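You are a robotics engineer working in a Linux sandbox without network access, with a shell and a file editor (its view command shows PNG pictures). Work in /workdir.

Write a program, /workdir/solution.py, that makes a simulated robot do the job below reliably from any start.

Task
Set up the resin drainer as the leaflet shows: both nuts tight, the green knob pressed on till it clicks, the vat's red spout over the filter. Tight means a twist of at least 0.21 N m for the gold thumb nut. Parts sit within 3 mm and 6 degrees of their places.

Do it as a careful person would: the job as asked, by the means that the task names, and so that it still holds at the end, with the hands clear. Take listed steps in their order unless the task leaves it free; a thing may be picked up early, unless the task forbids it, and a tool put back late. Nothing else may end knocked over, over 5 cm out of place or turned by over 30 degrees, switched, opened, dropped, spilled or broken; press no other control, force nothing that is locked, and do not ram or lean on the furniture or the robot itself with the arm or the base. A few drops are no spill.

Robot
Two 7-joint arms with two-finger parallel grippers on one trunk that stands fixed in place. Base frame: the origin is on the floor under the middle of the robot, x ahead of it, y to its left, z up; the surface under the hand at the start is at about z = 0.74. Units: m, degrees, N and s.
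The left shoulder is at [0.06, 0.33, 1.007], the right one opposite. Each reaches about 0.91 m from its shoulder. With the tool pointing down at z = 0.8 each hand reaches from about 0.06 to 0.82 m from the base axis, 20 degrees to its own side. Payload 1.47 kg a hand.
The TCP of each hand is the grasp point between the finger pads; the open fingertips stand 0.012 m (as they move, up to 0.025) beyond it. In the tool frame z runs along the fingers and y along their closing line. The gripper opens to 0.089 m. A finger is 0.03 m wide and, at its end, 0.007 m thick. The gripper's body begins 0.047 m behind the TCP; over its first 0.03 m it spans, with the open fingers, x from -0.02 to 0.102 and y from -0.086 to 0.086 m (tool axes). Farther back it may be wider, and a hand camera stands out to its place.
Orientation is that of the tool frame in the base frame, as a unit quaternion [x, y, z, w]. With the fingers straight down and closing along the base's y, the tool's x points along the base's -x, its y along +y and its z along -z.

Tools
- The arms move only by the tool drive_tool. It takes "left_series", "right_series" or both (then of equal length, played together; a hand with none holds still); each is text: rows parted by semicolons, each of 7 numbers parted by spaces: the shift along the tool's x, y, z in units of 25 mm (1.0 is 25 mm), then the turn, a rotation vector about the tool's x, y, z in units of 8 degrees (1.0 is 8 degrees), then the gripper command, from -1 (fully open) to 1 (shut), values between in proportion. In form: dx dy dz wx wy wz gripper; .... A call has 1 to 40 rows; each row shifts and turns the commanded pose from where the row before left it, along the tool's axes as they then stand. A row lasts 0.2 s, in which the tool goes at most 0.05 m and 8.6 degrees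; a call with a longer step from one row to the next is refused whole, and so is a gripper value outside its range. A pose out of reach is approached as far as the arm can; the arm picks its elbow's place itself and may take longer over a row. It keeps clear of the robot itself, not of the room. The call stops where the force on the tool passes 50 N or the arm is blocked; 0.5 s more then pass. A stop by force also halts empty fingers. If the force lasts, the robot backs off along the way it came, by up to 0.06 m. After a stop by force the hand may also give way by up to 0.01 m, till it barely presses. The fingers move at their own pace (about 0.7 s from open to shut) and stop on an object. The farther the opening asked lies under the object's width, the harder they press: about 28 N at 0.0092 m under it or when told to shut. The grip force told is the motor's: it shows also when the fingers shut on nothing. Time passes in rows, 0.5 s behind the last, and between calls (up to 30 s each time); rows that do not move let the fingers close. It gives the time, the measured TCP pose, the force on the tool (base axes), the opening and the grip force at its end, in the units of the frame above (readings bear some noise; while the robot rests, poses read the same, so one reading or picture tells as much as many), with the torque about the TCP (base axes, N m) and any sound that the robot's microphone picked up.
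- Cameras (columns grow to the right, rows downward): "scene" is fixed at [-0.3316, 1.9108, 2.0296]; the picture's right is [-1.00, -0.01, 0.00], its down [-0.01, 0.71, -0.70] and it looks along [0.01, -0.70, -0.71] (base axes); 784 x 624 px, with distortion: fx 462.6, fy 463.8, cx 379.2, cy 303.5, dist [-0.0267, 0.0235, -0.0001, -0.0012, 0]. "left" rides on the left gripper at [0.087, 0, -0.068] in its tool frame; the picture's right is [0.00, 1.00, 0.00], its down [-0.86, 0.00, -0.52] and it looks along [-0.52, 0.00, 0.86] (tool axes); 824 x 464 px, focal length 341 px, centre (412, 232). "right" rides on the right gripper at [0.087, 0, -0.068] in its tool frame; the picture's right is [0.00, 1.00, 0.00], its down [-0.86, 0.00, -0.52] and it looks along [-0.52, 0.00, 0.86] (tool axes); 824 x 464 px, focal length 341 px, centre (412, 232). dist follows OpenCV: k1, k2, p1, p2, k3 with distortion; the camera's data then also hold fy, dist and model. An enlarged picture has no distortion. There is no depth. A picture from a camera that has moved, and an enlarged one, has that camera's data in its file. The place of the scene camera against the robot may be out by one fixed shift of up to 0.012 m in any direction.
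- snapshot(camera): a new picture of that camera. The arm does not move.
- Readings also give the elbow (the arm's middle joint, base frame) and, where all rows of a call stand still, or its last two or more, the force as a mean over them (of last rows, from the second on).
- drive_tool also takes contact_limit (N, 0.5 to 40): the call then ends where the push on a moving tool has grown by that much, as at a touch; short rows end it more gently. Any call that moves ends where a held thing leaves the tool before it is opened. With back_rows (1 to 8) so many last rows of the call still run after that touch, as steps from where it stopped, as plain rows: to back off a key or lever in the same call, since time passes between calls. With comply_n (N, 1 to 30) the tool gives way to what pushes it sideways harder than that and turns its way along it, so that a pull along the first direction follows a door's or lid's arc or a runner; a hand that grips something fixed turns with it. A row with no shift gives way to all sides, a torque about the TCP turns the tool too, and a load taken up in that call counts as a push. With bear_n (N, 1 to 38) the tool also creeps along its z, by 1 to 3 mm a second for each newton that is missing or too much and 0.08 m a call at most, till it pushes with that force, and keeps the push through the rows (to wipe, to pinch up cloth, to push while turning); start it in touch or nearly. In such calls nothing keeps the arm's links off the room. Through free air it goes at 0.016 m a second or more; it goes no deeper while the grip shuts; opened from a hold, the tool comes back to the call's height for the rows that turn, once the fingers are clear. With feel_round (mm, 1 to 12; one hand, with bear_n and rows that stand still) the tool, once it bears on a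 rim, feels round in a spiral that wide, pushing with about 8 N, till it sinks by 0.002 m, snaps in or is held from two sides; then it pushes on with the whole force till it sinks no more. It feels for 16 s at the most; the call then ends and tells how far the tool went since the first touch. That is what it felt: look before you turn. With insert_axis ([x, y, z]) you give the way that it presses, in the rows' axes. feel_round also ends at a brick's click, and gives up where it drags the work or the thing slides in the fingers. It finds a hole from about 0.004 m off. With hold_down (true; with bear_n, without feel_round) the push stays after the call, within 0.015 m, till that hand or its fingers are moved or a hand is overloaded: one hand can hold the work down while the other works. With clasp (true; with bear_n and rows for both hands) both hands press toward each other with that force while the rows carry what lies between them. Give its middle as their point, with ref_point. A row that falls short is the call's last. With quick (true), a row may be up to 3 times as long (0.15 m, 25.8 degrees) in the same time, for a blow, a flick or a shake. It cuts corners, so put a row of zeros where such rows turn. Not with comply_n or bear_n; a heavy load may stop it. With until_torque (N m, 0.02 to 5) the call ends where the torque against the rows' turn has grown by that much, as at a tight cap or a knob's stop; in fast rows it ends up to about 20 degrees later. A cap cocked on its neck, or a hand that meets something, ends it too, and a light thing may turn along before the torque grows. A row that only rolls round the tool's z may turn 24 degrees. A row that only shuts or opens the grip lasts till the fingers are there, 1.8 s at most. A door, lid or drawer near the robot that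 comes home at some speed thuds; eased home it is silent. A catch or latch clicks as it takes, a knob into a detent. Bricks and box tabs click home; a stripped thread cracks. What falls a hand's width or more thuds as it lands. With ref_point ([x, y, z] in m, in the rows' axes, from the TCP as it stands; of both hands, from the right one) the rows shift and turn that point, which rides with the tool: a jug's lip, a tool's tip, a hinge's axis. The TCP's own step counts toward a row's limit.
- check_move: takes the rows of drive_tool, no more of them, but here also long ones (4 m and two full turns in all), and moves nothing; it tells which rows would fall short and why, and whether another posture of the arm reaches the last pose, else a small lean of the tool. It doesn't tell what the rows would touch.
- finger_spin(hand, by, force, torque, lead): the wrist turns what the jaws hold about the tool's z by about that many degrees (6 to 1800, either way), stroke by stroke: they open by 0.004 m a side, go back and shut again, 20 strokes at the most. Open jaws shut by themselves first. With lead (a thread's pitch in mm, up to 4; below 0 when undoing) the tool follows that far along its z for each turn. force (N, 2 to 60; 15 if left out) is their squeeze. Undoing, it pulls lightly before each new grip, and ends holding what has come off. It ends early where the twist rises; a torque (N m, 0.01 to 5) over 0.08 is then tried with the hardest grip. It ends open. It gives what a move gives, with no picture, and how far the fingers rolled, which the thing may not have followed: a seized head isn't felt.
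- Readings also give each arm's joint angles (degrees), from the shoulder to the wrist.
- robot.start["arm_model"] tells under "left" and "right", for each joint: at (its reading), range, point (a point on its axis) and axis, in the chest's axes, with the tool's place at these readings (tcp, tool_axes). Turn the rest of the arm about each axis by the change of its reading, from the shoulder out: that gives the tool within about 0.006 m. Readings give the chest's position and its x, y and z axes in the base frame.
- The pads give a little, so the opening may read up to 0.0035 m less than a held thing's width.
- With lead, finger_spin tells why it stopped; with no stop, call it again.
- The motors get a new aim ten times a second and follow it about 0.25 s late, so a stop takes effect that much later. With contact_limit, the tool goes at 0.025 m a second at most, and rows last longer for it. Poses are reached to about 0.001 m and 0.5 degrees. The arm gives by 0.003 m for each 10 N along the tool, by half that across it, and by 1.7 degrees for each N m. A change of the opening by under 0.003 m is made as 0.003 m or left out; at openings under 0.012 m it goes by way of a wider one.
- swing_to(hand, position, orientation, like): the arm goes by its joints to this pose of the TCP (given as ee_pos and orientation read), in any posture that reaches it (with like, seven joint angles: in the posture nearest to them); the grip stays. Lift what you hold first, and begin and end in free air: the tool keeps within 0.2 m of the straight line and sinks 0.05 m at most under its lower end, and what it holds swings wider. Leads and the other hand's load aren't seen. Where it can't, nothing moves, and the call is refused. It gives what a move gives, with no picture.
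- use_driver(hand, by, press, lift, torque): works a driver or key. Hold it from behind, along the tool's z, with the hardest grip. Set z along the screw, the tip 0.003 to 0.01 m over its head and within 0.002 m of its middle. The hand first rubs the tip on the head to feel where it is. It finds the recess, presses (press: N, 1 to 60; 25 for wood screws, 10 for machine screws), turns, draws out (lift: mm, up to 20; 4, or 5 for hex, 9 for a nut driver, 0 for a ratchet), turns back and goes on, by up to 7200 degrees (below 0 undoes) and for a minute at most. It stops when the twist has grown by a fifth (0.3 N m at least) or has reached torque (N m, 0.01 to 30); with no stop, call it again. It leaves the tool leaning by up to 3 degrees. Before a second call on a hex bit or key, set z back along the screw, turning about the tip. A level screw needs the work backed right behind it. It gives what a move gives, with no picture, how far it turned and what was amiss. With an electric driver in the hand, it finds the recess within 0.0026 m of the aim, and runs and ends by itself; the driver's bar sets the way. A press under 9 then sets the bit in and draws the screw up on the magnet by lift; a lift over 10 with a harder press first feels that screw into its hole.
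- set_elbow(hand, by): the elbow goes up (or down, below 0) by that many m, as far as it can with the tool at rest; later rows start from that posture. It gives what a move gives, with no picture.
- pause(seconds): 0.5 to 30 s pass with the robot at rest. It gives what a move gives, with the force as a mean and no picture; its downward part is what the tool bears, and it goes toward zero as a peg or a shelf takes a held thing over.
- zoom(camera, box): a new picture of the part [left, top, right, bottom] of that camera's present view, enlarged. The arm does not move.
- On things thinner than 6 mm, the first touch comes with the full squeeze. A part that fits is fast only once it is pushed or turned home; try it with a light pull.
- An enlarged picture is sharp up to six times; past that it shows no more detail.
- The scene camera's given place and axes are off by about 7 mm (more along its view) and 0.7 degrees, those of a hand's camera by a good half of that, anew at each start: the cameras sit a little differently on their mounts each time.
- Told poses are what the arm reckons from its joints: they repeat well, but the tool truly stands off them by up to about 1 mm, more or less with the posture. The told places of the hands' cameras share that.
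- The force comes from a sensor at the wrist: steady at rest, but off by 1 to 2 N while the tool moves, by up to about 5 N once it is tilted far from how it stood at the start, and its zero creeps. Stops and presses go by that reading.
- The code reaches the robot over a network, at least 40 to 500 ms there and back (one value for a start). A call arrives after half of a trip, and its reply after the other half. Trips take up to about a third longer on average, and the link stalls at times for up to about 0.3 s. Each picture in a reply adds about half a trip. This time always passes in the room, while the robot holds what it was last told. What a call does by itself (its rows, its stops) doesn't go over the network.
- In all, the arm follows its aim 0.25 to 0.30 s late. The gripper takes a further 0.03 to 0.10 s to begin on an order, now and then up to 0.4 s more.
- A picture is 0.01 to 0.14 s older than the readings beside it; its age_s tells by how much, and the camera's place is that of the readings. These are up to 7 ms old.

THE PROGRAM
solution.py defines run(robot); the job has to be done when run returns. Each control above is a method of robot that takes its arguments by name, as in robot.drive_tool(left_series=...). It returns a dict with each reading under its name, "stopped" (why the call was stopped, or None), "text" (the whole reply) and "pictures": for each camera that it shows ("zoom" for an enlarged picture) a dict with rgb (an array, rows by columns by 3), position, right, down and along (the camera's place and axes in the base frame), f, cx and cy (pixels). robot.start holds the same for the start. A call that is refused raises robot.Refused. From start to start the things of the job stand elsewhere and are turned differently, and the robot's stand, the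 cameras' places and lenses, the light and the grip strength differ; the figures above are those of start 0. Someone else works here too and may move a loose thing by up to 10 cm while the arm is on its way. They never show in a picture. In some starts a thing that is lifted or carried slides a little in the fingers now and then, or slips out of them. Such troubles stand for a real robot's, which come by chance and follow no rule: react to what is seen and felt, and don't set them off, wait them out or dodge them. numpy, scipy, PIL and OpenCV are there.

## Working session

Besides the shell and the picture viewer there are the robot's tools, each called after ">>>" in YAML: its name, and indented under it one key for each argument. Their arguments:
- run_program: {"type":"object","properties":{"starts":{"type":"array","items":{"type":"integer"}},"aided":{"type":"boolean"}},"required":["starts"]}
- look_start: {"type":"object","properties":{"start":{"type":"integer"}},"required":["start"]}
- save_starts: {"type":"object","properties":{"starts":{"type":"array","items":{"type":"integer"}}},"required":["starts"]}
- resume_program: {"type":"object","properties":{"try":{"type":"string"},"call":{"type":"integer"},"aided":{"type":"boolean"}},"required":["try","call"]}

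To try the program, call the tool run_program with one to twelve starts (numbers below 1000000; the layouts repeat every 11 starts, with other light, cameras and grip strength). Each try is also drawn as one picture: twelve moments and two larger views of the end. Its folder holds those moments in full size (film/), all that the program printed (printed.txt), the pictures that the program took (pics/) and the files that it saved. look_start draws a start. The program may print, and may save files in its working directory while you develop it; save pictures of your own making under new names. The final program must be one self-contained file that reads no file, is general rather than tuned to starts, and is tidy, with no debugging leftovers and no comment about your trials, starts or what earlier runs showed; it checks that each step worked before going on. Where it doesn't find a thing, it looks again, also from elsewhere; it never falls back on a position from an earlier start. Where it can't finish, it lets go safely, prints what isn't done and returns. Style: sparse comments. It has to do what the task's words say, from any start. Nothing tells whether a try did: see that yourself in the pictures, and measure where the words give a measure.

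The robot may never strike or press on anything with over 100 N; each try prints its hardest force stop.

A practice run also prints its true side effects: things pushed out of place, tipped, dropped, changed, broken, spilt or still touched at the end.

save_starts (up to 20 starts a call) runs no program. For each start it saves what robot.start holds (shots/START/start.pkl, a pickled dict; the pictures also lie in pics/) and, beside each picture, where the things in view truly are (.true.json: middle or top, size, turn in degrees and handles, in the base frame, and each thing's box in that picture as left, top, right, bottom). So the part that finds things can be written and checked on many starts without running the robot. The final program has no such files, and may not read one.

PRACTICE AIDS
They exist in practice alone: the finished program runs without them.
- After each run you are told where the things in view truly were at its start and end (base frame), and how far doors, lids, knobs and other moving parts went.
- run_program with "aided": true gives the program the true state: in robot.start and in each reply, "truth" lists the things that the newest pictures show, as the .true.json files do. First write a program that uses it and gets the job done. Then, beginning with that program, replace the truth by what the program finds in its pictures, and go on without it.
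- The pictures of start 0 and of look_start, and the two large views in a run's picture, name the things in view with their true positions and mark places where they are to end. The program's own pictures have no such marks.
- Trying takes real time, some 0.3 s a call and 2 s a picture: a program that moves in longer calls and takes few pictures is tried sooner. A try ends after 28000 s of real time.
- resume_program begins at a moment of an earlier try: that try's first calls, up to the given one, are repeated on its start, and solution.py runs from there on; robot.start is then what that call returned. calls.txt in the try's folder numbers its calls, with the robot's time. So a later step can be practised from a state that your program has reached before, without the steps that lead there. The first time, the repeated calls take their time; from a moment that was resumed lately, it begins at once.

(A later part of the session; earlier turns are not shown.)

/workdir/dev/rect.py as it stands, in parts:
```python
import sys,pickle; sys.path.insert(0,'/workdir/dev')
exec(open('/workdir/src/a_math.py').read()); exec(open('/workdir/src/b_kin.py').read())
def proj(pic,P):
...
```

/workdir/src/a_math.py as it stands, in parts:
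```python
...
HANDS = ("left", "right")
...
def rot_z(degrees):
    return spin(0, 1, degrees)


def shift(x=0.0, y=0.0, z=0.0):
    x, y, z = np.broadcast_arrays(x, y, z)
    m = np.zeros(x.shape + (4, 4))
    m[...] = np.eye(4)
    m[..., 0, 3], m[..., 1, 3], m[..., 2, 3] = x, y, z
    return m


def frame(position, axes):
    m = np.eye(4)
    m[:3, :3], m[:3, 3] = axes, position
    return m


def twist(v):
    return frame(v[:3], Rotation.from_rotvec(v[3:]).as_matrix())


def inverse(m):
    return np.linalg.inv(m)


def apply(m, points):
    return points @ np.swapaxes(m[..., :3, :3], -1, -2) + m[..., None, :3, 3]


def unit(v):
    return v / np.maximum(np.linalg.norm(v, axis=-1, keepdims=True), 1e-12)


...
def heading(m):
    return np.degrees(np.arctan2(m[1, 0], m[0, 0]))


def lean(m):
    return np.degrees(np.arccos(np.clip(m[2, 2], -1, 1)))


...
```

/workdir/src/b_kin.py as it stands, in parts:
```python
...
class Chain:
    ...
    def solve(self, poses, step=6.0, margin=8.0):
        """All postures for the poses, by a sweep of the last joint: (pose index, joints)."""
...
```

View /tmp/m.png

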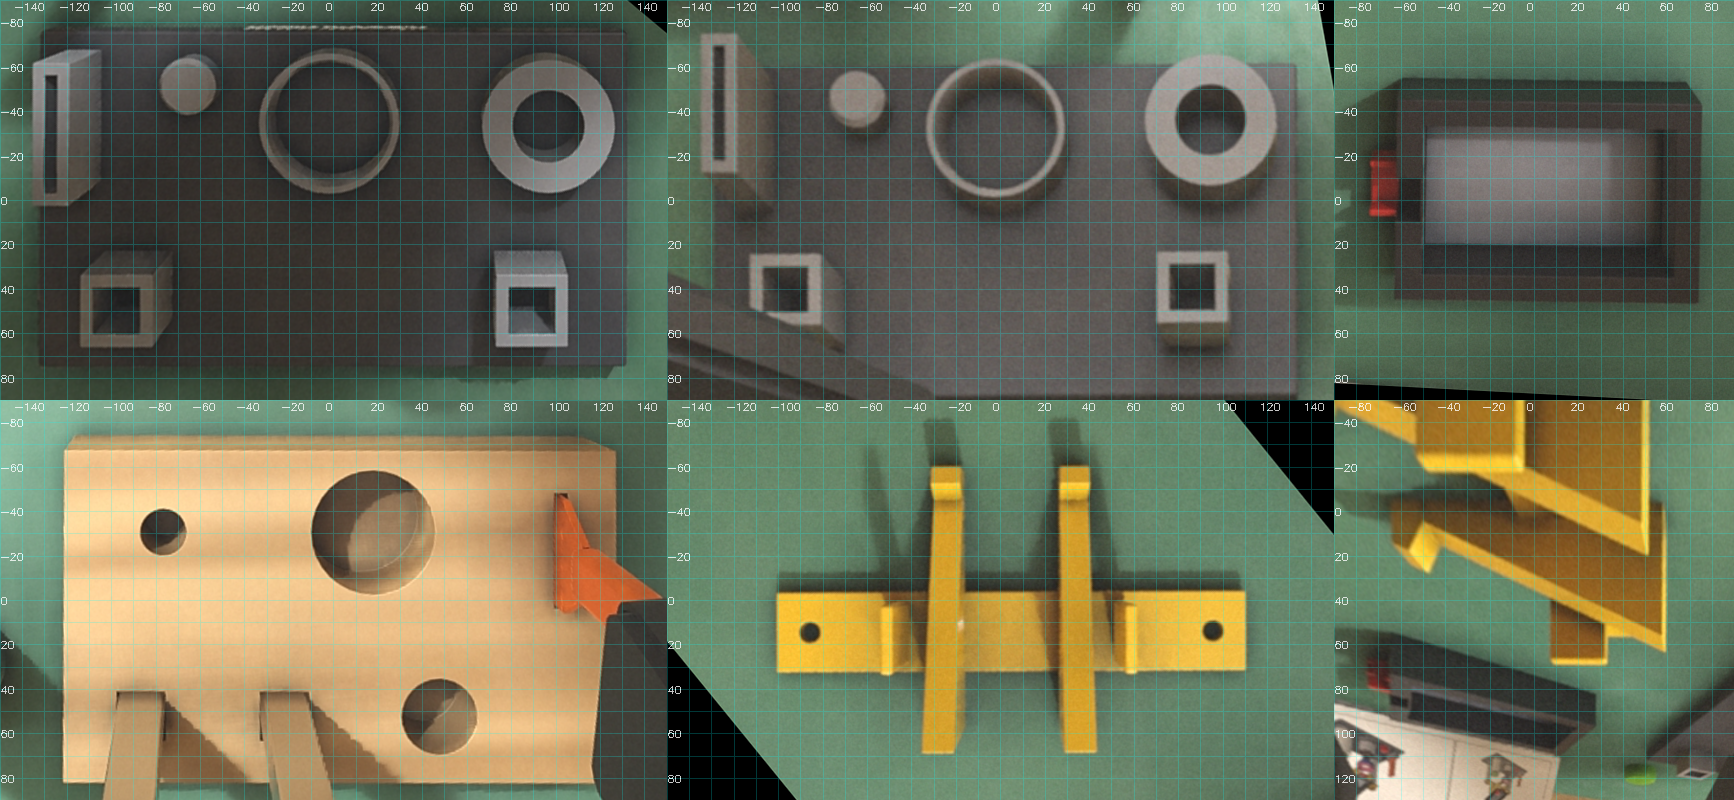

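```bash
cd /workdir; cat > src/c_shape.py <<'EOF'
# ---------------------------------------------------------------- shapes (built in mm, kept in m)

def loop(outline, z):
    outline = np.asarray(outline, float)
    return np.column_stack([outline, np.full(len(outline), z)])


def oblong(dx, dy):
    return np.array([[1, 1], [-1, 1], [-1, -1], [1, -1]]) * [dx / 2, dy / 2]


def lathe(*profile, at=(0, 0), sides=36):
    """Surface through (radius, z) points, listed outward and upward from the underside."""
    a = np.arange(sides) * 2 * np.pi / sides
    return np.array([loop(r * np.column_stack([np.cos(a), np.sin(a)]) + at, z) for r, z in profile])


def stack(*profile, at=(0, 0)):
    """The same through (dx, dy, z) rectangles."""
    return np.array([loop(oblong(dx, dy) + at, z) for dx, dy, z in profile])


def prism(outline, low, high):
    middle = np.zeros_like(outline, float) + np.mean(outline, axis=0)
    return np.array([loop(middle, low), loop(outline, low), loop(outline, high), loop(middle, high)])


def brick(dx, dy, low, high, at=(0, 0)):
    return prism(oblong(dx, dy) + at, low, high)


def slab(outline_yz, x, thickness):
    return np.roll(prism(np.array(outline_yz, float), x - thickness / 2, x + thickness / 2), 1, axis=2)


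class Mesh:
    """Triangles to hide things with, and the edges that may show in a picture."""

    def __init__(self, *pieces):
        triangles, edges, sides = [], [], []
        for a in pieces:
            a = a / 1000.0
            b = np.roll(a, -1, axis=1)
            normal = unit(np.cross(b[1:] - a[:-1], a[1:] - b[:-1]))
            triangles += [np.stack([a[:-1], b[:-1], b[1:]], 2), np.stack([a[:-1], b[1:], a[1:]], 2)]
            edges += [np.stack([a[1:-1], b[1:-1]], 2), np.stack([a[:-1], a[1:]], 2)]
            sides += [np.stack([normal[:-1], normal[1:]], 2), np.stack([np.roll(normal, 1, axis=1), normal], 2)]
        triangles, self.edges, self.sides = (np.concatenate([v.reshape(-1, *v.shape[2:]) for v in group])
                                             for group in (triangles, edges, sides))
        normals = np.cross(triangles[:, 1] - triangles[:, 0], triangles[:, 2] - triangles[:, 0])
        areas = np.linalg.norm(normals, axis=1)
        self.triangles, self.normals, self.areas = triangles[areas > 1e-9], unit(normals[areas > 1e-9]), areas[areas > 1e-9]
        self.sharp = (self.sides[:, 0] * self.sides[:, 1]).sum(1) < 0.9
        self.points = np.unique(self.triangles.reshape(-1, 3).round(5), axis=0)
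        self.middle = (self.points.min(0) + self.points.max(0)) / 2
        self.radius = np.linalg.norm(self.points - self.middle, axis=1).max()

    def facing(self, eye):
        """Triangles that face the eye and edges that show to it."""
        front = ((eye - self.edges[:, :1]) * self.sides).sum(2) > 0
        shown = (front[:, 0] != front[:, 1]) | (self.sharp & front[:, 0])
        return self.triangles[((eye - self.triangles[:, 0]) * self.normals).sum(1) > 0], np.flatnonzero(shown)

    def scatter(self, count):
        """Points spread evenly over the surface, and their normals."""
        k = np.arange(count) + 0.5
        i = np.searchsorted(np.cumsum(self.areas) / self.areas.sum(), k / count)
        u, v = np.sqrt(k * 0.7548777 % 1)[:, None], (k * 0.5698403 % 1)[:, None]
        t = self.triangles[i]
        return t[:, 0] * (1 - u) + t[:, 1] * u * (1 - v) + t[:, 2] * u * v, self.normals[i]


def fingertip(opening):
    """How far the fingertips stand beyond the TCP."""
    return 0.055 * np.sqrt(1 - ((opening - 0.018) / 0.11) ** 2) - 0.030


def finger_mesh(opening, grow=0.0):
    w, tip, pieces = opening * 500, fingertip(opening) * 1000, []
    for s in (1, -1):
        pieces += [brick(30 + 2 * grow, 7 + 2 * grow, tip - 42, tip + grow, (0, s * (w + 3.5))),
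                   brick(30 + 2 * grow, 14 + 2 * grow, tip - 42, tip - 10 + grow, (0, s * (w + 7))),
                   brick(30 + 2 * grow, 28 + 2 * grow, tip - 64, tip - 42 + grow, (0, s * (w + 11)))]
    return Mesh(*pieces)


EOF
cat > src/e_view.py <<'EOF'
# ---------------------------------------------------------------- pictures and edge fitting

class View:
    """One picture of a hand camera. mount is that camera's correction, shared by all its pictures."""

    def __init__(self, picture, hand, mount, tool, opening):
        self.hand, self.mount, self.tool, self.opening = hand, mount, tool, opening
        self.told = frame(picture["position"], Rotation.from_matrix(np.column_stack(
            [picture["right"], picture["down"], picture["along"]])).as_matrix())
        self.f, self.centre = picture["f"], np.array([picture["cx"], picture["cy"]]) - 0.5
        self.rgb = picture["rgb"]
        self.size = np.array(self.rgb.shape[1::-1])
        smooth = cv2.GaussianBlur(self.rgb.astype(np.float32), (0, 0), 0.8)
        self.tone = np.sqrt(smooth + 8.0)
        self.fingers = finger_mesh(opening, 1.5)

    @property
    def camera(self):
        return self.told @ self.mount

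    def project(self, points):
        camera = self.camera
        local = (points - camera[:3, 3]) @ camera[:3, :3]
        return self.f * local[..., :2] / np.maximum(local[..., 2:], 1e-3) + self.centre, local[..., 2]

    def inside(self, uv, border=0):
        return ((uv >= border) & (uv <= self.size - 1 - border)).all(-1)

    def eye(self, pose):
        return (inverse(pose) @ self.camera)[:3, 3]

    def hidden(self, points, bodies):
        """Which points lie behind the fingers or one of the (mesh, pose) bodies."""
        uv, depth = self.project(points)
        out = np.zeros(len(points), bool)
        for mesh, pose in [(self.fingers, self.tool), *bodies]:
            t, z = self.project(apply(pose, mesh.facing(self.eye(pose))[0]))
            t, z = t[z.min(1) > 0.005], z[z.min(1) > 0.005]
            if not len(t):
                continue
            near = np.flatnonzero(~out & ((uv >= t.min((0, 1))) & (uv <= t.max((0, 1)))).all(1))
            corners = np.concatenate([t, np.ones((len(t), 3, 1))], 2)
            flat = np.abs(np.linalg.det(corners)) < 1e-3
            if not len(near) or flat.all():
                continue
            weights = np.linalg.inv(corners[~flat]).transpose(2, 1, 0).astype(np.float32)
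            w = np.column_stack([uv[near], np.ones(len(near))]).astype(np.float32) @ weights
            i, j = np.nonzero(w.min(0) >= 0)
            surface = 1 / (w[:, i, j].T / z[~flat][j]).sum(1)
            out[near[i[surface < depth[near[i]] - 0.002]]] = True
        return out

    def sample(self, image, uv):
        uv = uv.astype(np.float32)
        return cv2.remap(image, uv[..., 0], uv[..., 1], cv2.INTER_LINEAR, borderMode=cv2.BORDER_REPLICATE)


class Outline:
    """Points on the edges that a body shows in a view, and the contrast met across each."""

    def __init__(self, view, mesh, pose, others, count=400):
        self.view = view
        shown = mesh.facing(view.eye(pose))[1]
        uv, depth = view.project(apply(pose, mesh.edges[shown]))
        length = np.linalg.norm(uv[:, 1] - uv[:, 0], axis=1) * (depth.min(1) > 0.03)
        total = np.concatenate([[0], np.cumsum(length)])
        marks = np.arange(1.0, total[-1], max(3.0, total[-1] / count / 2))
        k = np.searchsorted(total, marks) - 1
        self.edge, self.share = shown[k], ((marks - total[k]) / length[k])[:, None]
        self.along = unit(uv[k, 1] - uv[k, 0])
        self.local = mesh.edges[self.edge, 0] * (1 - self.share) + mesh.edges[self.edge, 1] * self.share
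        world = apply(pose, self.local)
        keep = view.inside(view.project(world)[0], 4) & ~view.hidden(world, [(mesh, pose), *others])
        self.portion = keep.mean() if len(keep) else 0.0
        self.edge, self.share, self.along, self.local = (
            v[keep] for v in (self.edge, self.share, self.along, self.local))
        self.across = self.along[:, ::-1] * [1, -1]

    def scan(self, pose, reach):
        """Read the contrast up to reach (m) to both sides of the edges at this pose."""
        view, camera = self.view, self.view.camera
        self.world = apply(pose, self.local)
        uv, depth = view.project(self.world)
        self.scale = view.f / depth
        self.pixels = int(np.clip(reach * np.median(self.scale), 3, 70))
        steps = np.arange(-self.pixels - 1, self.pixels + 2)[:, None]
        line = uv[:, None] + steps * self.across[:, None]
        profile = sum(view.sample(view.tone, line + s * self.along[:, None]) for s in (-1.5, 0, 1.5)) / 3
        self.contrast = np.linalg.norm(profile[:, 2:] - profile[:, :-2], axis=2) * view.inside(line[:, 1:-1], 1)
        tilt = -(self.across * (uv - view.centre)).sum(1) / view.f
        self.slope = np.column_stack([self.across, tilt]) @ camera[:3, :3].T * self.scale[:, None]

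    def jacobian(self, origin):
        """Pixels across each edge per shift and turn of the body about origin."""
        return np.hstack([self.slope, np.cross(self.world - origin, self.slope)])

    def nearest(self):
        """Offset (pixels) of the best edge near each point, and a weight for it."""
        c, rows = self.contrast, np.arange(len(self.contrast))
        offsets = np.arange(1, c.shape[1] - 1) - self.pixels
        peak = (c[:, 1:-1] >= c[:, :-2]) & (c[:, 1:-1] > c[:, 2:])
        score = peak * np.sqrt(c[:, 1:-1]) * np.exp(-(offsets / self.pixels) ** 2)
        k = score.argmax(1)
        a, b, d = c[rows, k], c[rows, k + 1], c[rows, k + 2]
        found = offsets[k] + np.clip(0.5 * (a - d) / np.minimum(a - 2 * b + d, -1e-6), -0.5, 0.5)
        return found, np.clip((b - 0.2) / 0.5, 0, 1) * peak[rows, k]


EOF
cat > dev/shapes_p.py <<'EOF'
P0={
'base':dict(lx=280,ly=160,h=12,sx=-121,sy=-37,sox=16,soy=63,six=5.5,siy=53,sh=42,px=-65,py=-48,pr=12.5,ph=24,bx=0,by=-35,bo=31.5,bi=28.5,bh=26,rx=96,ry=-35,ro=29.5,ri=16.5,rh=30,kx=92,ky=45,ko=32,ki=21.5,kh=42),
'block':dict(lx=250,ly=150,h=34,ax=20,ay=-35,ar=28,bx=-75,by=-35,br=10.5,cx=50,cy=48,cr=17,p1=-85,p2=-20,py=45,pw=21.5,sx=105,sy=-27,sw=6,sl=52),
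'cradle':dict(lx=214,ly=36,h=8,hx=92,hr=4.7,rx=29,rt=14,y0=-72,y1=44,z1=59,ya=-58,za=8,yb=-64,zb=20,yc=-74,zc=15,gx=52,gt=5,gy0=-12,gy1=16,gz=59),
'vat':dict(lx=92,ly=140,h=28,ix=66,iy=114,fl=3,sw=24,sl=13,s0=13,s1=20),
'bottle':dict(r=27,h1=68,rn=14,h2=80,h=100,ri=10.5),
'funnel':dict(rs=9.5,h1=16,rc=14,h2=20,r2=11,h3=46,r=30,h=55,ri=28),
'filter':dict(r=30,h1=24,h=38,ri=24,h2=24),
'spindle':dict(r=16,h1=130,rp=7,h=143),
'roll':dict(r=29,ri=17.5,h=110),
'cap':dict(r=16.5,h=19,c=1),
'knob':dict(r=21,h=19,c=3,c2=3),
'nut':dict(r=13.8,h=14.5,ri=4),
'post':dict(w=20,h1=163,rp=4,h=183),
'scraper':dict(bt=4.5,bw=50,h1=30,w2=22,h2=50,ht=13,hw=22,h=124),
}
from types import SimpleNamespace as NS
def hole(r,z,at): return lathe((r+.5,z),(r,z),(r,z-3),at=at)
def build(n,d):
    p=NS(**d)
    if n=='base':
        ring=lambda x,y,o,i,h: lathe((0,p.h),(o,p.h),(o,h),(i,h),(i,p.h),(0,p.h+.01),at=(x,y))
        sock=lambda x,y,ox,oy,ix,iy,h: stack((0,0,p.h),(ox,oy,p.h),(ox,oy,h),(ix,iy,h),(ix,iy,p.h),at=(x,y))
        return Mesh(brick(p.lx,p.ly,0,p.h),sock(p.sx,p.sy,p.sox,p.soy,p.six,p.siy,p.sh),lathe((0,p.h),(p.pr,p.h),(p.pr,p.ph),(0,p.ph),at=(p.px,p.py)),
          ring(p.bx,p.by,p.bo,p.bi,p.bh),ring(p.rx,p.ry,p.ro,p.ri,p.rh),*[sock(s*p.kx,p.ky,p.ko,p.ko,p.ki,p.ki,p.kh) for s in(1,-1)])
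    if n=='block':
        sq=lambda x,y,a,b: stack((a+1,b+1,p.h),(a,b,p.h),(a,b,p.h-3),at=(x,y))
        return Mesh(brick(p.lx,p.ly,0,p.h),hole(p.ar,p.h,(p.ax,p.ay)),hole(p.br,p.h,(p.bx,p.by)),hole(p.cr,p.h,(p.cx,p.cy)),sq(p.p1,p.py,p.pw,p.pw),sq(p.p2,p.py,p.pw,p.pw),sq(p.sx,p.sy,p.sw,p.sl))
    if n=='cradle':
        o=[brick(p.lx,p.ly,0,p.h)]
        for s in(1,-1):
            o+=[hole(p.hr,p.h,(s*p.hx,0)),slab([(p.y0,0),(p.y1,0),(p.y1,p.z1),(p.ya,p.za),(p.yb,p.zb),(p.yc,p.zc)],s*p.rx,p.rt),brick(p.gt,p.gy1-p.gy0,p.h,p.gz,(s*p.gx,(p.gy0+p.gy1)/2))]
        return Mesh(*o)
    if n=='vat': return Mesh(stack((0,0,0),(p.lx,p.ly,0),(p.lx,p.ly,p.h),(p.ix,p.iy,p.h),(p.ix,p.iy,p.fl),(0,0,p.fl)),brick(p.sw,p.sl,p.s0,p.s1,(0,-p.ly/2-p.sl/2)))
    if n=='bottle': return Mesh(lathe((0,0),(p.r,0),(p.r,p.h1),(p.rn,p.h2),(p.rn,p.h),(p.ri,p.h),(p.ri,60)))
    if n=='funnel': return Mesh(lathe((0,0),(p.rs,0),(p.rs,p.h1),(p.rc,p.h1),(p.rc,p.h2),(p.r2,p.h2),(p.r,p.h3),(p.r,p.h),(p.ri,p.h),(p.ri-8,p.h-15),(8,20)))
    if n=='filter': return Mesh(lathe((0,0),(8,0),(22,p.h1),(p.r,p.h1),(p.r,p.h),(p.ri,p.h),(p.ri,p.h2),(0,5)))
    if n=='spindle': return Mesh(lathe((0,0),(p.r,0),(p.r,p.h1),(p.rp,p.h1),(p.rp,p.h),(0,p.h)))
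    if n=='roll': return Mesh(lathe((p.ri,0),(p.r,0),(p.r,p.h),(p.ri,p.h),(p.ri,0)))
    if n=='cap': return Mesh(lathe((0,0),(p.r,0),(p.r,p.h-p.c),(p.r-p.c,p.h),(0,p.h)))
    if n=='knob': return Mesh(lathe((0,0),(p.r,0),(p.r,p.h-p.c),(p.r-p.c2,p.h),(0,p.h)))
    if n=='nut': return Mesh(lathe((p.ri,0),(p.r,0),(p.r,p.h),(p.ri,p.h),(p.ri,0)))
    if n=='post': return Mesh(brick(p.w,p.w,0,p.h1),lathe((0,p.h1),(p.rp,p.h1),(p.rp,p.h),(0,p.h),sides=18))
    if n=='scraper': return Mesh(stack((0,0,0),(p.bt,p.bw,0),(p.bt,p.bw,p.h1),(p.bt,p.w2,p.h2),(0,0,p.h2)),brick(p.ht,p.hw,p.h2,p.h))
EOF
cat > dev/bundle.py <<'EOF'
import glob,pickle,sys,os
for f in ['src/a_math.py','src/c_shape.py','src/e_view.py','dev/shapes_p.py']: exec(open('/workdir/'+f).read())
np.set_printoptions(precision=2,suppress=True,linewidth=190)
at=lambda x,y,yaw,z=0.74: shift(x,y,z)@rot_z(yaw)
S=dict(P=P0,mount={h:np.eye(4) for h in HANDS},fs={h:1.0 for h in HANDS},pose={'base0':at(0.581,-0.031,-170),'block0':at(0.649,0.25,-85),'cradle0':at(.48,-.299,39)@shift(0,0.015),'vat0':at(.694,-.259,3)@shift(0,.0065),'bottle0':at(.667,.438,0),'funnel0':at(.833,.351,0),'filter0':at(.45,.399,0),'spindle0':at(.493,.109,0),'roll0':at(.468,.274,0),'cap0':at(.914,.29,0),'knob0':at(.803,-.052,0),'nut0':at(.704,-.437,0),'nut1':at(.614,-.451,0),'post0':at(.686,.344,-85,.746),'post1':at(.692,.279,-85,.746),'scraper0':at(.628,.15,-85,.746)},vw={})
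if os.path.exists('/workdir/dev/S.pkl'): S=pickle.load(open('/workdir/dev/S.pkl','rb'))
mount=S['mount']; pose=S['pose']; PP=S['P']
V=[]
for f in sorted(glob.glob('/workdir/runs/004_start0/[lr][0-9]_*.pkl')):
    n=os.path.basename(f)[:-4]; t=n[3:].replace('top','cap')
    if t=='all': continue
    p=pickle.load(open(f,'rb')); h='left' if n[0]=='l' else 'right'
    v=View(p,h,mount[h],frame(*p['pose']),0.0888); v.name=n; v.t=t; v.f0=v.f; v.told0=v.told.copy(); V.append(v)
def sync():
    for v in V: v.f=v.f0*S['fs'][v.hand]; v.told=shift(*S['vw'].get(v.name[:2],np.zeros(3)))@v.told0
def step(names,reach,shape,cam,fixed=()):
    sync()
    M={k:build(k,PP[k]) for k in PP}; idx={}; prior=[]
    def slot(key,sig):
        if key not in idx: idx[key]=np.arange(len(prior),len(prior)+len(sig)); prior.extend(sig)
        return idx[key]
    rows=[]; stats={}
    D={k:{a:build(k,{**PP[k],a:PP[k][a]+0.01}).edges for a in PP[k] if (k,a) not in fixed} for k in {n[:-1] for n in names}} if shape else {}
    for v in V:
        if v.t not in names: continue
        k=v.t[:-1]; T=pose[v.t]
        o=Outline(v,M[k],T,[(M[n[:-1]],pose[n]) for n in pose if n!=v.t],900)
        if len(o.local)<20: continue
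        o.scan(T,reach); d,w=o.nearest()
        cols=[slot(v.t,[1e-2,1e-2,1e-6]+([3e-2,3e-2] if k in('post','scraper') else [1e-6,1e-6])+[3e-2 if k in('base','block','cradle','vat','post','scraper') else 1e-6])]; J=[o.jacobian(T[:3,3])]
        if cam:
            C=v.camera; Jc=-o.jacobian(C[:3,3]); J+=[np.hstack([Jc[:,:3]@C[:3,:3],Jc[:,3:]@C[:3,:3]]),(o.across*(v.project(o.world)[0]-v.centre)).sum(1)[:,None],Jc[:,:3]]
            cols+=[slot(v.hand,[5e-3]*3+[1e-2]*3),slot('f'+v.hand,[FS]),slot(v.name[:2],[3e-4]*3)]
        if shape:
            e0=M[k].edges[o.edge]; Js=[]
            for a,e in D[k].items():
                de=(e[o.edge]-e0)/0.01; Js.append(((de[:,0]*(1-o.share)+de[:,1]*o.share)@T[:3,:3].T*o.slope).sum(1))
            J.append(np.array(Js).T); cols.append(slot(k,[2.0]*len(Js)))
        sig=np.maximum(0.7,o.scale*0.00015); c=np.maximum(1.5,o.scale*reach*0.4)
        w=w/(1+(d/c)**2)**2/sig**2*0.05
        rows.append((np.concatenate(cols),np.hstack(J),d,w)); stats.setdefault(v.t,[]).append(np.median(np.abs(d/o.scale))*1000)
    prior=np.array(prior); H=np.diag(1/prior**2); g=np.zeros(len(prior))
    for key in S['vw']:
        if key in idx: g[idx[key]]-=S['vw'][key]/3e-4**2
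    for c,J,d,w in rows: H[np.ix_(c,c)]+=J.T@(J*w[:,None]); g[c]+=J.T@(w*d)
    x=np.linalg.solve(H,g)
    for key,i in idx.items():
        if key in pose: p=pose[key][:3,3].copy(); pose[key]=shift(*p)@twist(x[i])@shift(*-p)@pose[key]
        elif key in HANDS: mount[key][:]=mount[key]@twist(x[i])
        elif key[1:] in HANDS: S['fs'][key[1:]]+=x[i][0]
        elif key in PP:
            for a,dx in zip(D[key],x[i]): PP[key][a]+=dx
        else: S['vw'][key]=S['vw'].get(key,0)+x[i]
    return {k:round(float(np.mean(v)),2) for k,v in stats.items()}
FS=1e-6
def report(names):
    for h in HANDS: print(h,mount[h][:3,3]*1000,np.degrees(Rotation.from_matrix(mount[h][:3,:3]).as_rotvec()),S['fs'][h])
    for n in names: print(n,pose[n][:3,3]*1000,round(heading(pose[n]),2),round(lean(pose[n]),2),' '.join(f'{a}={b:.1f}' for a,b in PP[n[:-1]].items()))
def store(): pickle.dump(S,open('/workdir/dev/S.pkl','wb'))
def draw(vn):
    sync(); M={k:build(k,PP[k]) for k in PP}; v=[v for v in V if v.name==vn][0]; im=v.rgb.copy()
    o=Outline(v,M[v.t[:-1]],pose[v.t],[(M[n[:-1]],pose[n]) for n in pose if n!=v.t],900)
    for u in v.project(apply(pose[v.t],o.local))[0]: im[int(round(u[1])),int(round(u[0]))]=(0,255,255) if v.t[:-1] not in ('funnel',) else (255,255,0)
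    return im
EOF
cat > /tmp/r.py <<'EOF'
exec(open('/workdir/dev/bundle.py').read())
N=['base0','block0']
for r in [8,6,5,4,3]: print(step(N,r/1000,False,True))
for r in [4,3,3,2,2,1.5,1.5,1,1]: print(step(N,r/1000,True,True,[('base','lx'),('base','ly'),('block','lx'),('block','ly'),('block','h')]))
report(N); print({k:v*1000 for k,v in S['vw'].items()}); store()
cv2.imwrite('/tmp/m.png',np.vstack([np.hstack([draw('r2_base0'),draw('l4_base0')]),np.hstack([draw('l0_block0'),draw('l6_base0')])])[...,::-1])
EOF
time python3 /tmp/r.py
```

```text
{'base0': 2.37, 'block0': 4.04}
{'base0': 1.83, 'block0': 2.36}
{'base0': 1.55, 'block0': 1.6}
{'base0': 1.2, 'block0': 1.19}
{'base0': 1.01, 'block0': 0.92}
{'base0': 1.18, 'block0': 1.03}
{'base0': 0.99, 'block0': 0.84}
{'base0': 0.99, 'block0': 0.85}
{'base0': 0.88, 'block0': 0.69}
{'base0': 0.86, 'block0': 0.66}
{'base0': 0.83, 'block0': 0.67}
{'base0': 0.8, 'block0': 0.65}
{'base0': 0.76, 'block0': 0.62}
{'base0': 0.74, 'block0': 0.57}
left [ 1.85 -0.54 -2.17] [ 0.48 -0.16 -0.09] 0.99999999219234
right [-3.93 -1.92 -3.72] [-0.04  0.45 -0.23] 0.9999999987556033
base0 [579.07 -31.35 740.  ] -169.99 0.0 lx=280.0 ly=160.0 h=14.9 sx=-120.6 sy=-38.7 sox=15.6 soy=61.7 six=5.0 siy=51.0 sh=42.7 px=-67.4 py=-53.2 pr=12.5 ph=26.1 bx=-1.5 by=-37.1 bo=30.4 bi=29.8 bh=27.8 rx=95.7 ry=-37.7 ro=29.9 ri=15.9 rh=32.6 kx=92.1 ky=44.1 ko=32.0 ki=23.3 kh=41.1
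block0 [651.96 248.61 740.  ] -84.88 0.0 lx=250.0 ly=150.0 h=34.0 ax=16.7 ay=-38.2 ar=27.9 bx=-78.2 by=-38.2 br=10.4 cx=46.5 cy=44.7 cr=16.8 p1=-86.8 p2=-22.1 py=43.7 pw=20.4 sx=101.4 sy=-28.3 sw=6.5 sl=53.6
{'l0': array([-0.79, -0.11,  0.11]), 'l1': array([-0.14,  0.01, -0.31]), 'l2': array([-0.02, -0.33, -0.03]), 'l3': array([0.6 , 0.25, 0.22]), 'l4': array([ 0.37,  0.56, -0.02]), 'l5': array([0.24, 0.29, 0.39]), 'l6': array([-0.04, -0.07,  0.09]), 'r0': array([ 0.03, -0.32, -0.14]), 'r1': array([-0.25,  0.22, -0.23]), 'r2': array([-0.01, -0.32, -0.18]), 'r3': array([-0.1 ,  0.14,  0.09]), 'r4': array([ 0.34, -0.16,  0.13]), 'r5': array([-0.41, -0.05, -0.03]), 'r6': array([ 0.09, -0.08,  0.1 ]), 'r7': array([ 0.1 , -0.03,  0.2 ])}
real	0m7.015s
user	0m10.894s
sys	0m0.718s
```

View /tmp/m.png

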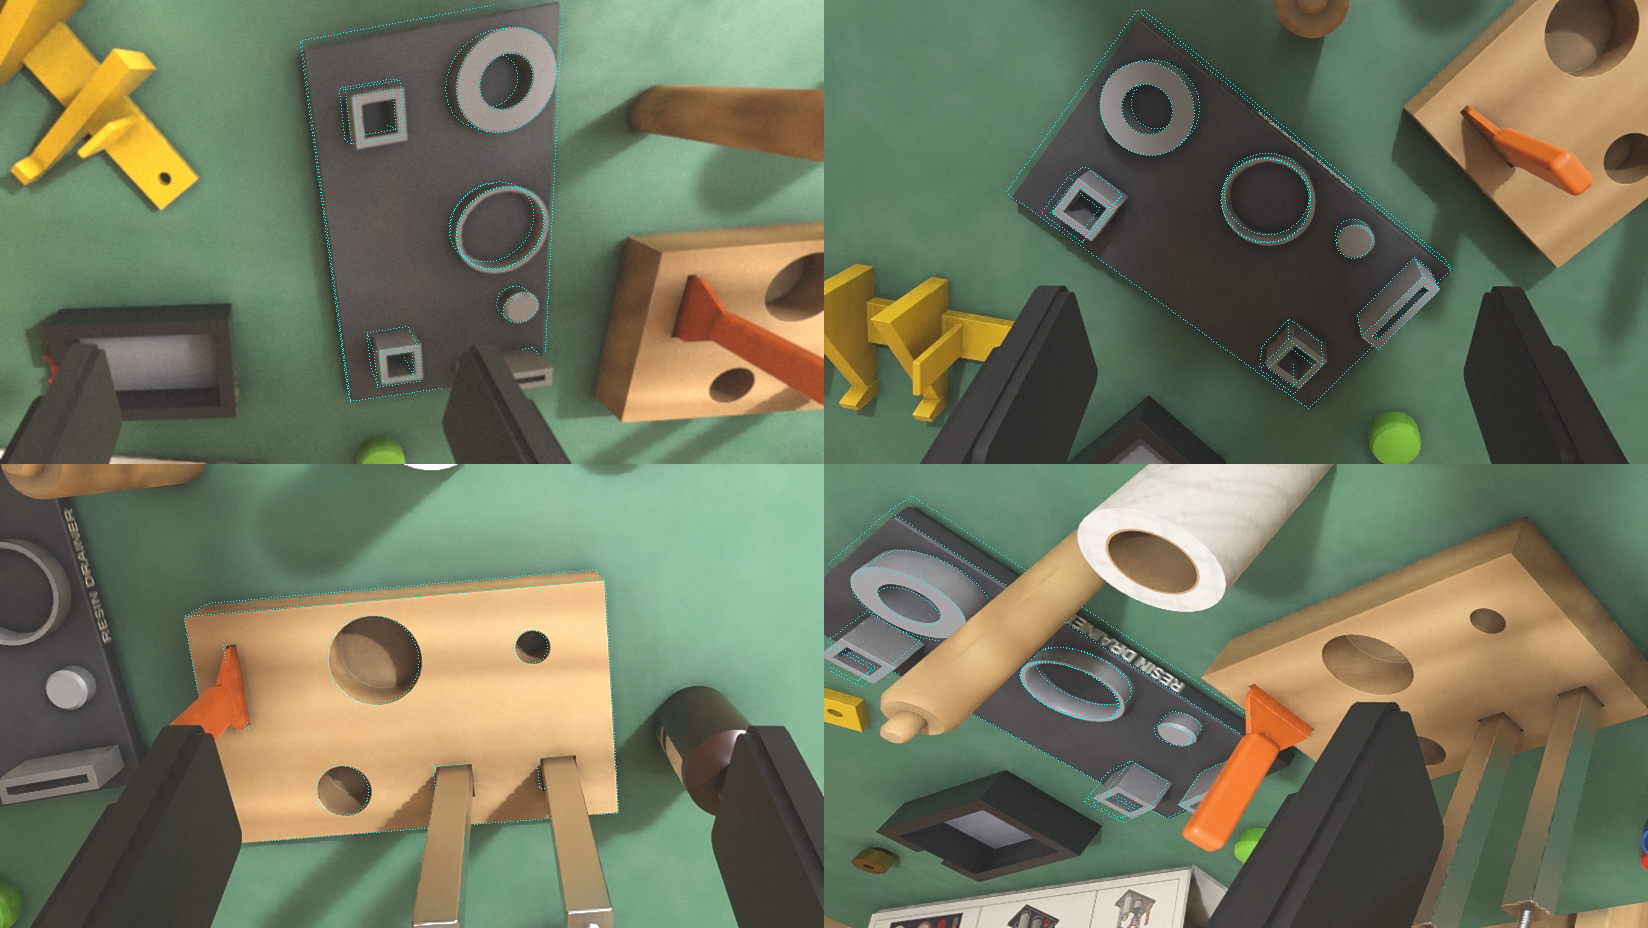

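```bash
cd /workdir; rm dev/S.pkl; python3 - <<'EOF'
s=open('dev/bundle.py').read()
s=s.replace("[1e-2,1e-2,1e-6]+","[ANCH,ANCH,1e-6]+").replace("FS=1e-6","FS=1e-6; ANCH=1e-2; SS=2.0").replace("[2.0]*len(Js)","[SS]*len(Js)")
open('dev/bundle.py','w').write(s)
EOF
cat > /tmp/r.py <<'EOF'
exec(open('/workdir/dev/bundle.py').read())
PP['base'].update(h=10,bh=24,rh=28,ph=22)
N=['roll0','filter0','cap0','nut0','nut1','knob0','funnel0','spindle0','vat0','block0']
ANCH=1e-6
for r in [12,12,10,10,8,8,6,5,4,3]: s=step(N,r/1000,False,True)
print(s); report([])
for r in [4,3,3,2,2,1.5,1.5]: s=step(N,r/1000,True,True,[('block','lx'),('block','ly'),('block','h'),('roll','h'),('filter','h'),('funnel','h')])
print(s)
report(N); print({k:v*1000 for k,v in S['vw'].items()}); store()
cv2.imwrite('/tmp/m.png',np.vstack([np.hstack([draw('r2_base0'),draw('l4_base0')]),np.hstack([draw('r0_cradle0'),draw('l6_base0')])])[...,::-1])
EOF
time python3 /tmp/r.py
```

```text
{'block0': 0.33, 'filter0': 0.31, 'funnel0': 0.43, 'roll0': 0.23, 'spindle0': 0.29, 'cap0': 0.31, 'nut0': 0.47, 'nut1': 0.42, 'vat0': 0.65, 'knob0': 1.11}
left [ 2.5  -4.49 -3.94] [ 0.45 -0.01 -0.21] 0.9999998744226702
right [ 0.02 -4.37 -5.79] [-0.29 -0.02 -0.19] 0.999999791864753
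{'block0': 0.22, 'filter0': 0.17, 'funnel0': 0.14, 'roll0': 0.26, 'spindle0': 0.26, 'cap0': 0.16, 'nut0': 0.28, 'nut1': 0.22, 'vat0': 0.22, 'knob0': 0.09}
left [ 2.1  -4.48 -4.04] [ 0.46  0.04 -0.16] 0.9999998744477745
right [-2.3  -5.51 -5.73] [-0.31  0.21 -0.29] 0.9999997978686949
roll0 [468. 274. 740.] -0.0 0.0 r=29.2 ri=17.7 h=110.0
filter0 [450. 399. 740.] -0.0 0.0 r=30.1 h1=25.2 h=38.0 ri=24.4 h2=18.2
cap0 [914. 290. 740.] 0.0 0.0 r=16.5 h=18.2 c=-0.0
nut0 [ 704. -437.  740.] -0.0 0.0 r=13.8 h=13.1 ri=4.2
nut1 [ 614. -451.  740.] -0.0 0.0 r=13.8 h=13.1 ri=4.2
knob0 [803. -52. 740.] 0.0 0.0 r=21.0 h=16.0 c=4.1 c2=2.0
funnel0 [833. 351. 740.] -0.0 0.0 rs=8.9 h1=17.7 rc=14.9 h2=20.9 r2=11.5 h3=44.8 r=30.1 h=55.0 ri=27.6
spindle0 [493. 109. 740.] -0.0 0.0 r=16.0 h1=128.3 rp=5.9 h=141.7
vat0 [ 693.67 -252.51  740.01] 2.29 0.0 lx=91.7 ly=139.8 h=27.0 ix=67.8 iy=116.0 fl=3.3 sw=24.6 sl=13.3 s0=16.5 s1=17.7
block0 [649. 250. 740.] -84.7 0.0 lx=250.0 ly=150.0 h=34.0 ax=15.1 ay=-37.9 ar=27.9 bx=-79.8 by=-37.8 br=10.4 cx=45.2 cy=45.0 cr=16.9 p1=-86.1 p2=-21.9 py=45.0 pw=22.4 sx=104.9 sy=-26.6 sw=3.2 sl=53.5
{'l0': array([-0.22, -0.35,  0.2 ]), 'l1': array([-0.3 , -0.36, -0.1 ]), 'l2': array([ 0.16, -0.83, -0.17]), 'l3': array([-1.57,  0.12, -0.35]), 'l4': array([ 0.31, -0.87, -1.18]), 'l5': array([-0.9 ,  0.42,  0.34]), 'l6': array([-0.13, -0.05,  0.7 ]), 'r0': array([ 0.22, -0.68,  0.02]), 'r1': array([-0.79, -0.35, -0.25]), 'r2': array([ 0.78, -0.49,  0.04]), 'r3': array([0.05, 0.12, 0.12]), 'r4': array([ 0.33, -1.33,  0.09]), 'r5': array([ 0.21,  1.47, -0.97]), 'r6': array([-1.45, -0.42, -0.34]), 'r7': array([-1.23, -0.35,  0.07])}
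real	0m11.658s
user	0m17.422s
sys	0m0.497s
```

View /tmp/m.png

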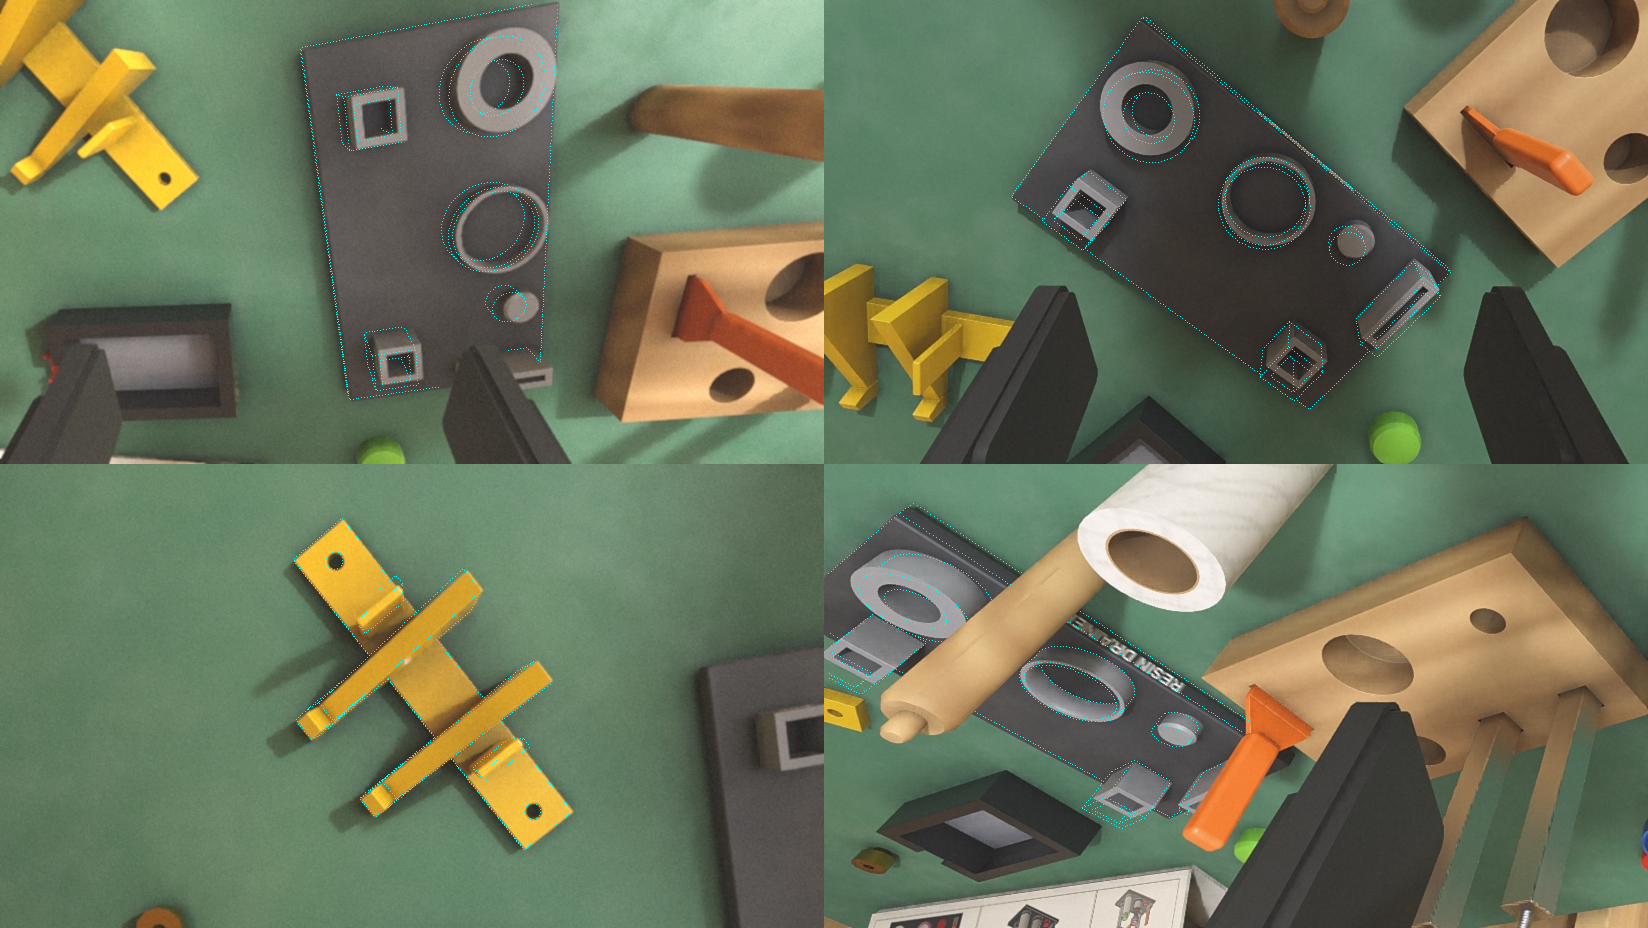

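```bash
cd /workdir; python3 - <<'EOF'
s=open('dev/bundle.py').read()
s=s.replace("    for c,J,d,w in rows:","    for key in pose:\n        if key in idx and key in TRUE: g[idx[key][:2]]+=(np.array(TRUE[key])-pose[key][:2,3])/ANCH**2\n    for c,J,d,w in rows:")
s=s.replace("FS=1e-6;","TRUE={'base0':(.581,-.031),'block0':(.649,.25),'bottle0':(.667,.438),'funnel0':(.833,.351),'filter0':(.45,.399),'spindle0':(.493,.109),'roll0':(.468,.274),'cap0':(.914,.29),'knob0':(.803,-.052),'nut0':(.704,-.437),'nut1':(.614,-.451)}\nFS=1e-6;")
s=s.replace("[ANCH,ANCH,1e-6]+","[ANCH if v.t in TRUE else 1e-2]*2+[1e-6]+")
open('dev/bundle.py','w').write(s)
EOF
cat > /tmp/r.py <<'EOF'
exec(open('/workdir/dev/bundle.py').read())
PP['base'].update(h=12,bh=26,rh=32,ph=26,by=-38,ry=-38,rx=98,px=-66,py=-52,sx=-120,sy=-38,ki=22.4,kh=42)
PP['cradle'].update(gy0=-15,gy1=12,gx=51,gz=55)
N=['base0','cradle0','bottle0','post0','post1','scraper0']
ANCH=3e-4
FX=[('block','lx'),('block','ly'),('block','h'),('base','lx'),('base','ly')]
for r in [3,3,3,2,2,2]: s=step(N,r/1000,True,False,FX)
N=list(pose); FS=0.01
for r in [2,2,1.5,1.5,1.2,1.2,1,1,1,1]: s=step(N,r/1000,True,True,FX)
print(s)
report(N); print({k:v*1000 for k,v in S['vw'].items()}); store()
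cv2.imwrite('/tmp/m.png',np.vstack([np.hstack([draw('r2_base0'),draw('l6_base0')]),np.hstack([draw('r6_cradle0'),draw('r1_cradle0')]),np.hstack([draw(n)[:,206:618] for n in ['l6_bottle0','l3_funnel0','l3_scraper0','r2_knob0']])])[...,::-1])
EOF
time python3 /tmp/r.py
```

```text
{'base0': 0.38, 'block0': 0.13, 'bottle0': 0.11, 'filter0': 0.05, 'funnel0': 0.08, 'post0': 0.24, 'post1': 0.17, 'roll0': 0.09, 'scraper0': 0.31, 'spindle0': 0.1, 'cap0': 0.16, 'cradle0': 0.16, 'nut0': 0.12, 'nut1': 0.1, 'vat0': 0.13, 'knob0': 0.05}
left [ 2.54 -4.53 -3.73] [ 0.41  0.03 -0.15] 0.9990722462176493
right [-3.53 -5.28 -6.92] [-0.3   0.32 -0.41] 1.0017451037277074
base0 [581.2 -30.1 740. ] -169.8 0.0 lx=280.0 ly=160.0 h=13.2 sx=-118.0 sy=-39.4 sox=15.9 soy=61.9 six=5.1 siy=50.9 sh=41.6 px=-65.8 py=-55.4 pr=12.9 ph=22.9 bx=0.1 by=-39.3 bo=32.2 bi=28.5 bh=25.9 rx=100.0 ry=-39.1 ro=30.1 ri=16.1 rh=29.8 kx=92.6 ky=44.9 ko=31.6 ki=20.0 kh=42.0
block0 [649.56 250.32 740.  ] -84.73 0.0 lx=250.0 ly=150.0 h=34.0 ax=15.0 ay=-38.1 ar=27.9 bx=-80.0 by=-38.0 br=10.4 cx=45.0 cy=44.9 cr=16.9 p1=-86.4 p2=-22.5 py=44.9 pw=22.4 sx=104.7 sy=-26.6 sw=3.0 sl=53.4
cradle0 [ 471.28 -287.36  740.  ] 39.2 0.0 lx=214.4 ly=36.3 h=7.3 hx=92.0 hr=4.5 rx=28.5 rt=13.1 y0=-74.0 y1=44.8 z1=58.2 ya=-60.0 za=9.4 yb=-65.8 zb=19.9 yc=-74.0 zc=18.8 gx=49.4 gt=4.9 gy0=-13.6 gy1=13.4 gz=54.8
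vat0 [ 694.17 -252.7   740.01] 2.48 0.0 lx=91.8 ly=139.7 h=27.2 ix=68.0 iy=116.2 fl=3.4 sw=25.9 sl=12.9 s0=17.2 s1=17.3
bottle0 [667.45 437.81 740.  ] -0.0 0.0 r=27.0 h1=70.1 rn=13.5 h2=80.2 h=100.2 ri=10.1
funnel0 [833.2  351.46 740.  ] -0.0 0.0 rs=8.7 h1=18.3 rc=15.0 h2=21.4 r2=11.5 h3=45.4 r=30.1 h=55.4 ri=27.6
filter0 [450.72 399.28 740.  ] -0.0 0.0 r=30.1 h1=27.2 h=38.2 ri=24.4 h2=18.3
spindle0 [493.   109.36 740.  ] -0.0 0.0 r=16.0 h1=127.8 rp=6.0 h=141.1
roll0 [467.96 274.37 740.  ] -0.0 0.0 r=29.1 ri=17.4 h=110.0
cap0 [914.84 290.6  740.  ] 0.0 0.0 r=16.5 h=18.3 c=-0.0
knob0 [803.18 -51.6  740.  ] 0.0 0.0 r=21.1 h=15.9 c=4.0 c2=2.0
nut0 [ 703.69 -436.46  740.  ] -0.0 0.0 r=13.7 h=14.2 ri=4.2
nut1 [ 614.24 -450.74  740.  ] -0.0 0.0 r=13.7 h=14.2 ri=4.2
post0 [686.08 344.24 746.  ] -82.76 0.12 w=19.1 h1=162.0 rp=3.1 h=183.5
post1 [692.31 279.28 746.  ] -83.61 0.16 w=19.1 h1=162.0 rp=3.1 h=183.5
scraper0 [628.57 149.48 746.  ] -82.82 1.36 bt=3.6 bw=52.0 h1=28.3 w2=28.7 h2=45.8 ht=9.5 hw=21.1 h=123.2
{'l0': array([-0.02, -0.27, -0.02]), 'l1': array([-0.2 , -0.22, -0.1 ]), 'l2': array([-0.05, -0.46,  0.08]), 'l3': array([-1.21,  0.11, -0.31]), 'l4': array([ 0.  , -0.61, -0.67]), 'l5': array([-0.51,  0.35,  0.22]), 'l6': array([ 0.  , -0.13,  0.49]), 'r0': array([ 0.59, -0.81, -0.44]), 'r1': array([-0.22, -0.11, -0.38]), 'r2': array([ 0.56, -0.38,  0.09]), 'r3': array([-0.37,  0.06,  0.01]), 'r4': array([ 0.53, -1.28,  0.46]), 'r5': array([-0.56, -0.42, -0.08]), 'r6': array([-0.55, -0.04, -0.52]), 'r7': array([-1.04, -0.07, -0.38])}
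real	0m16.629s
user	0m28.430s
sys	0m0.487s
```

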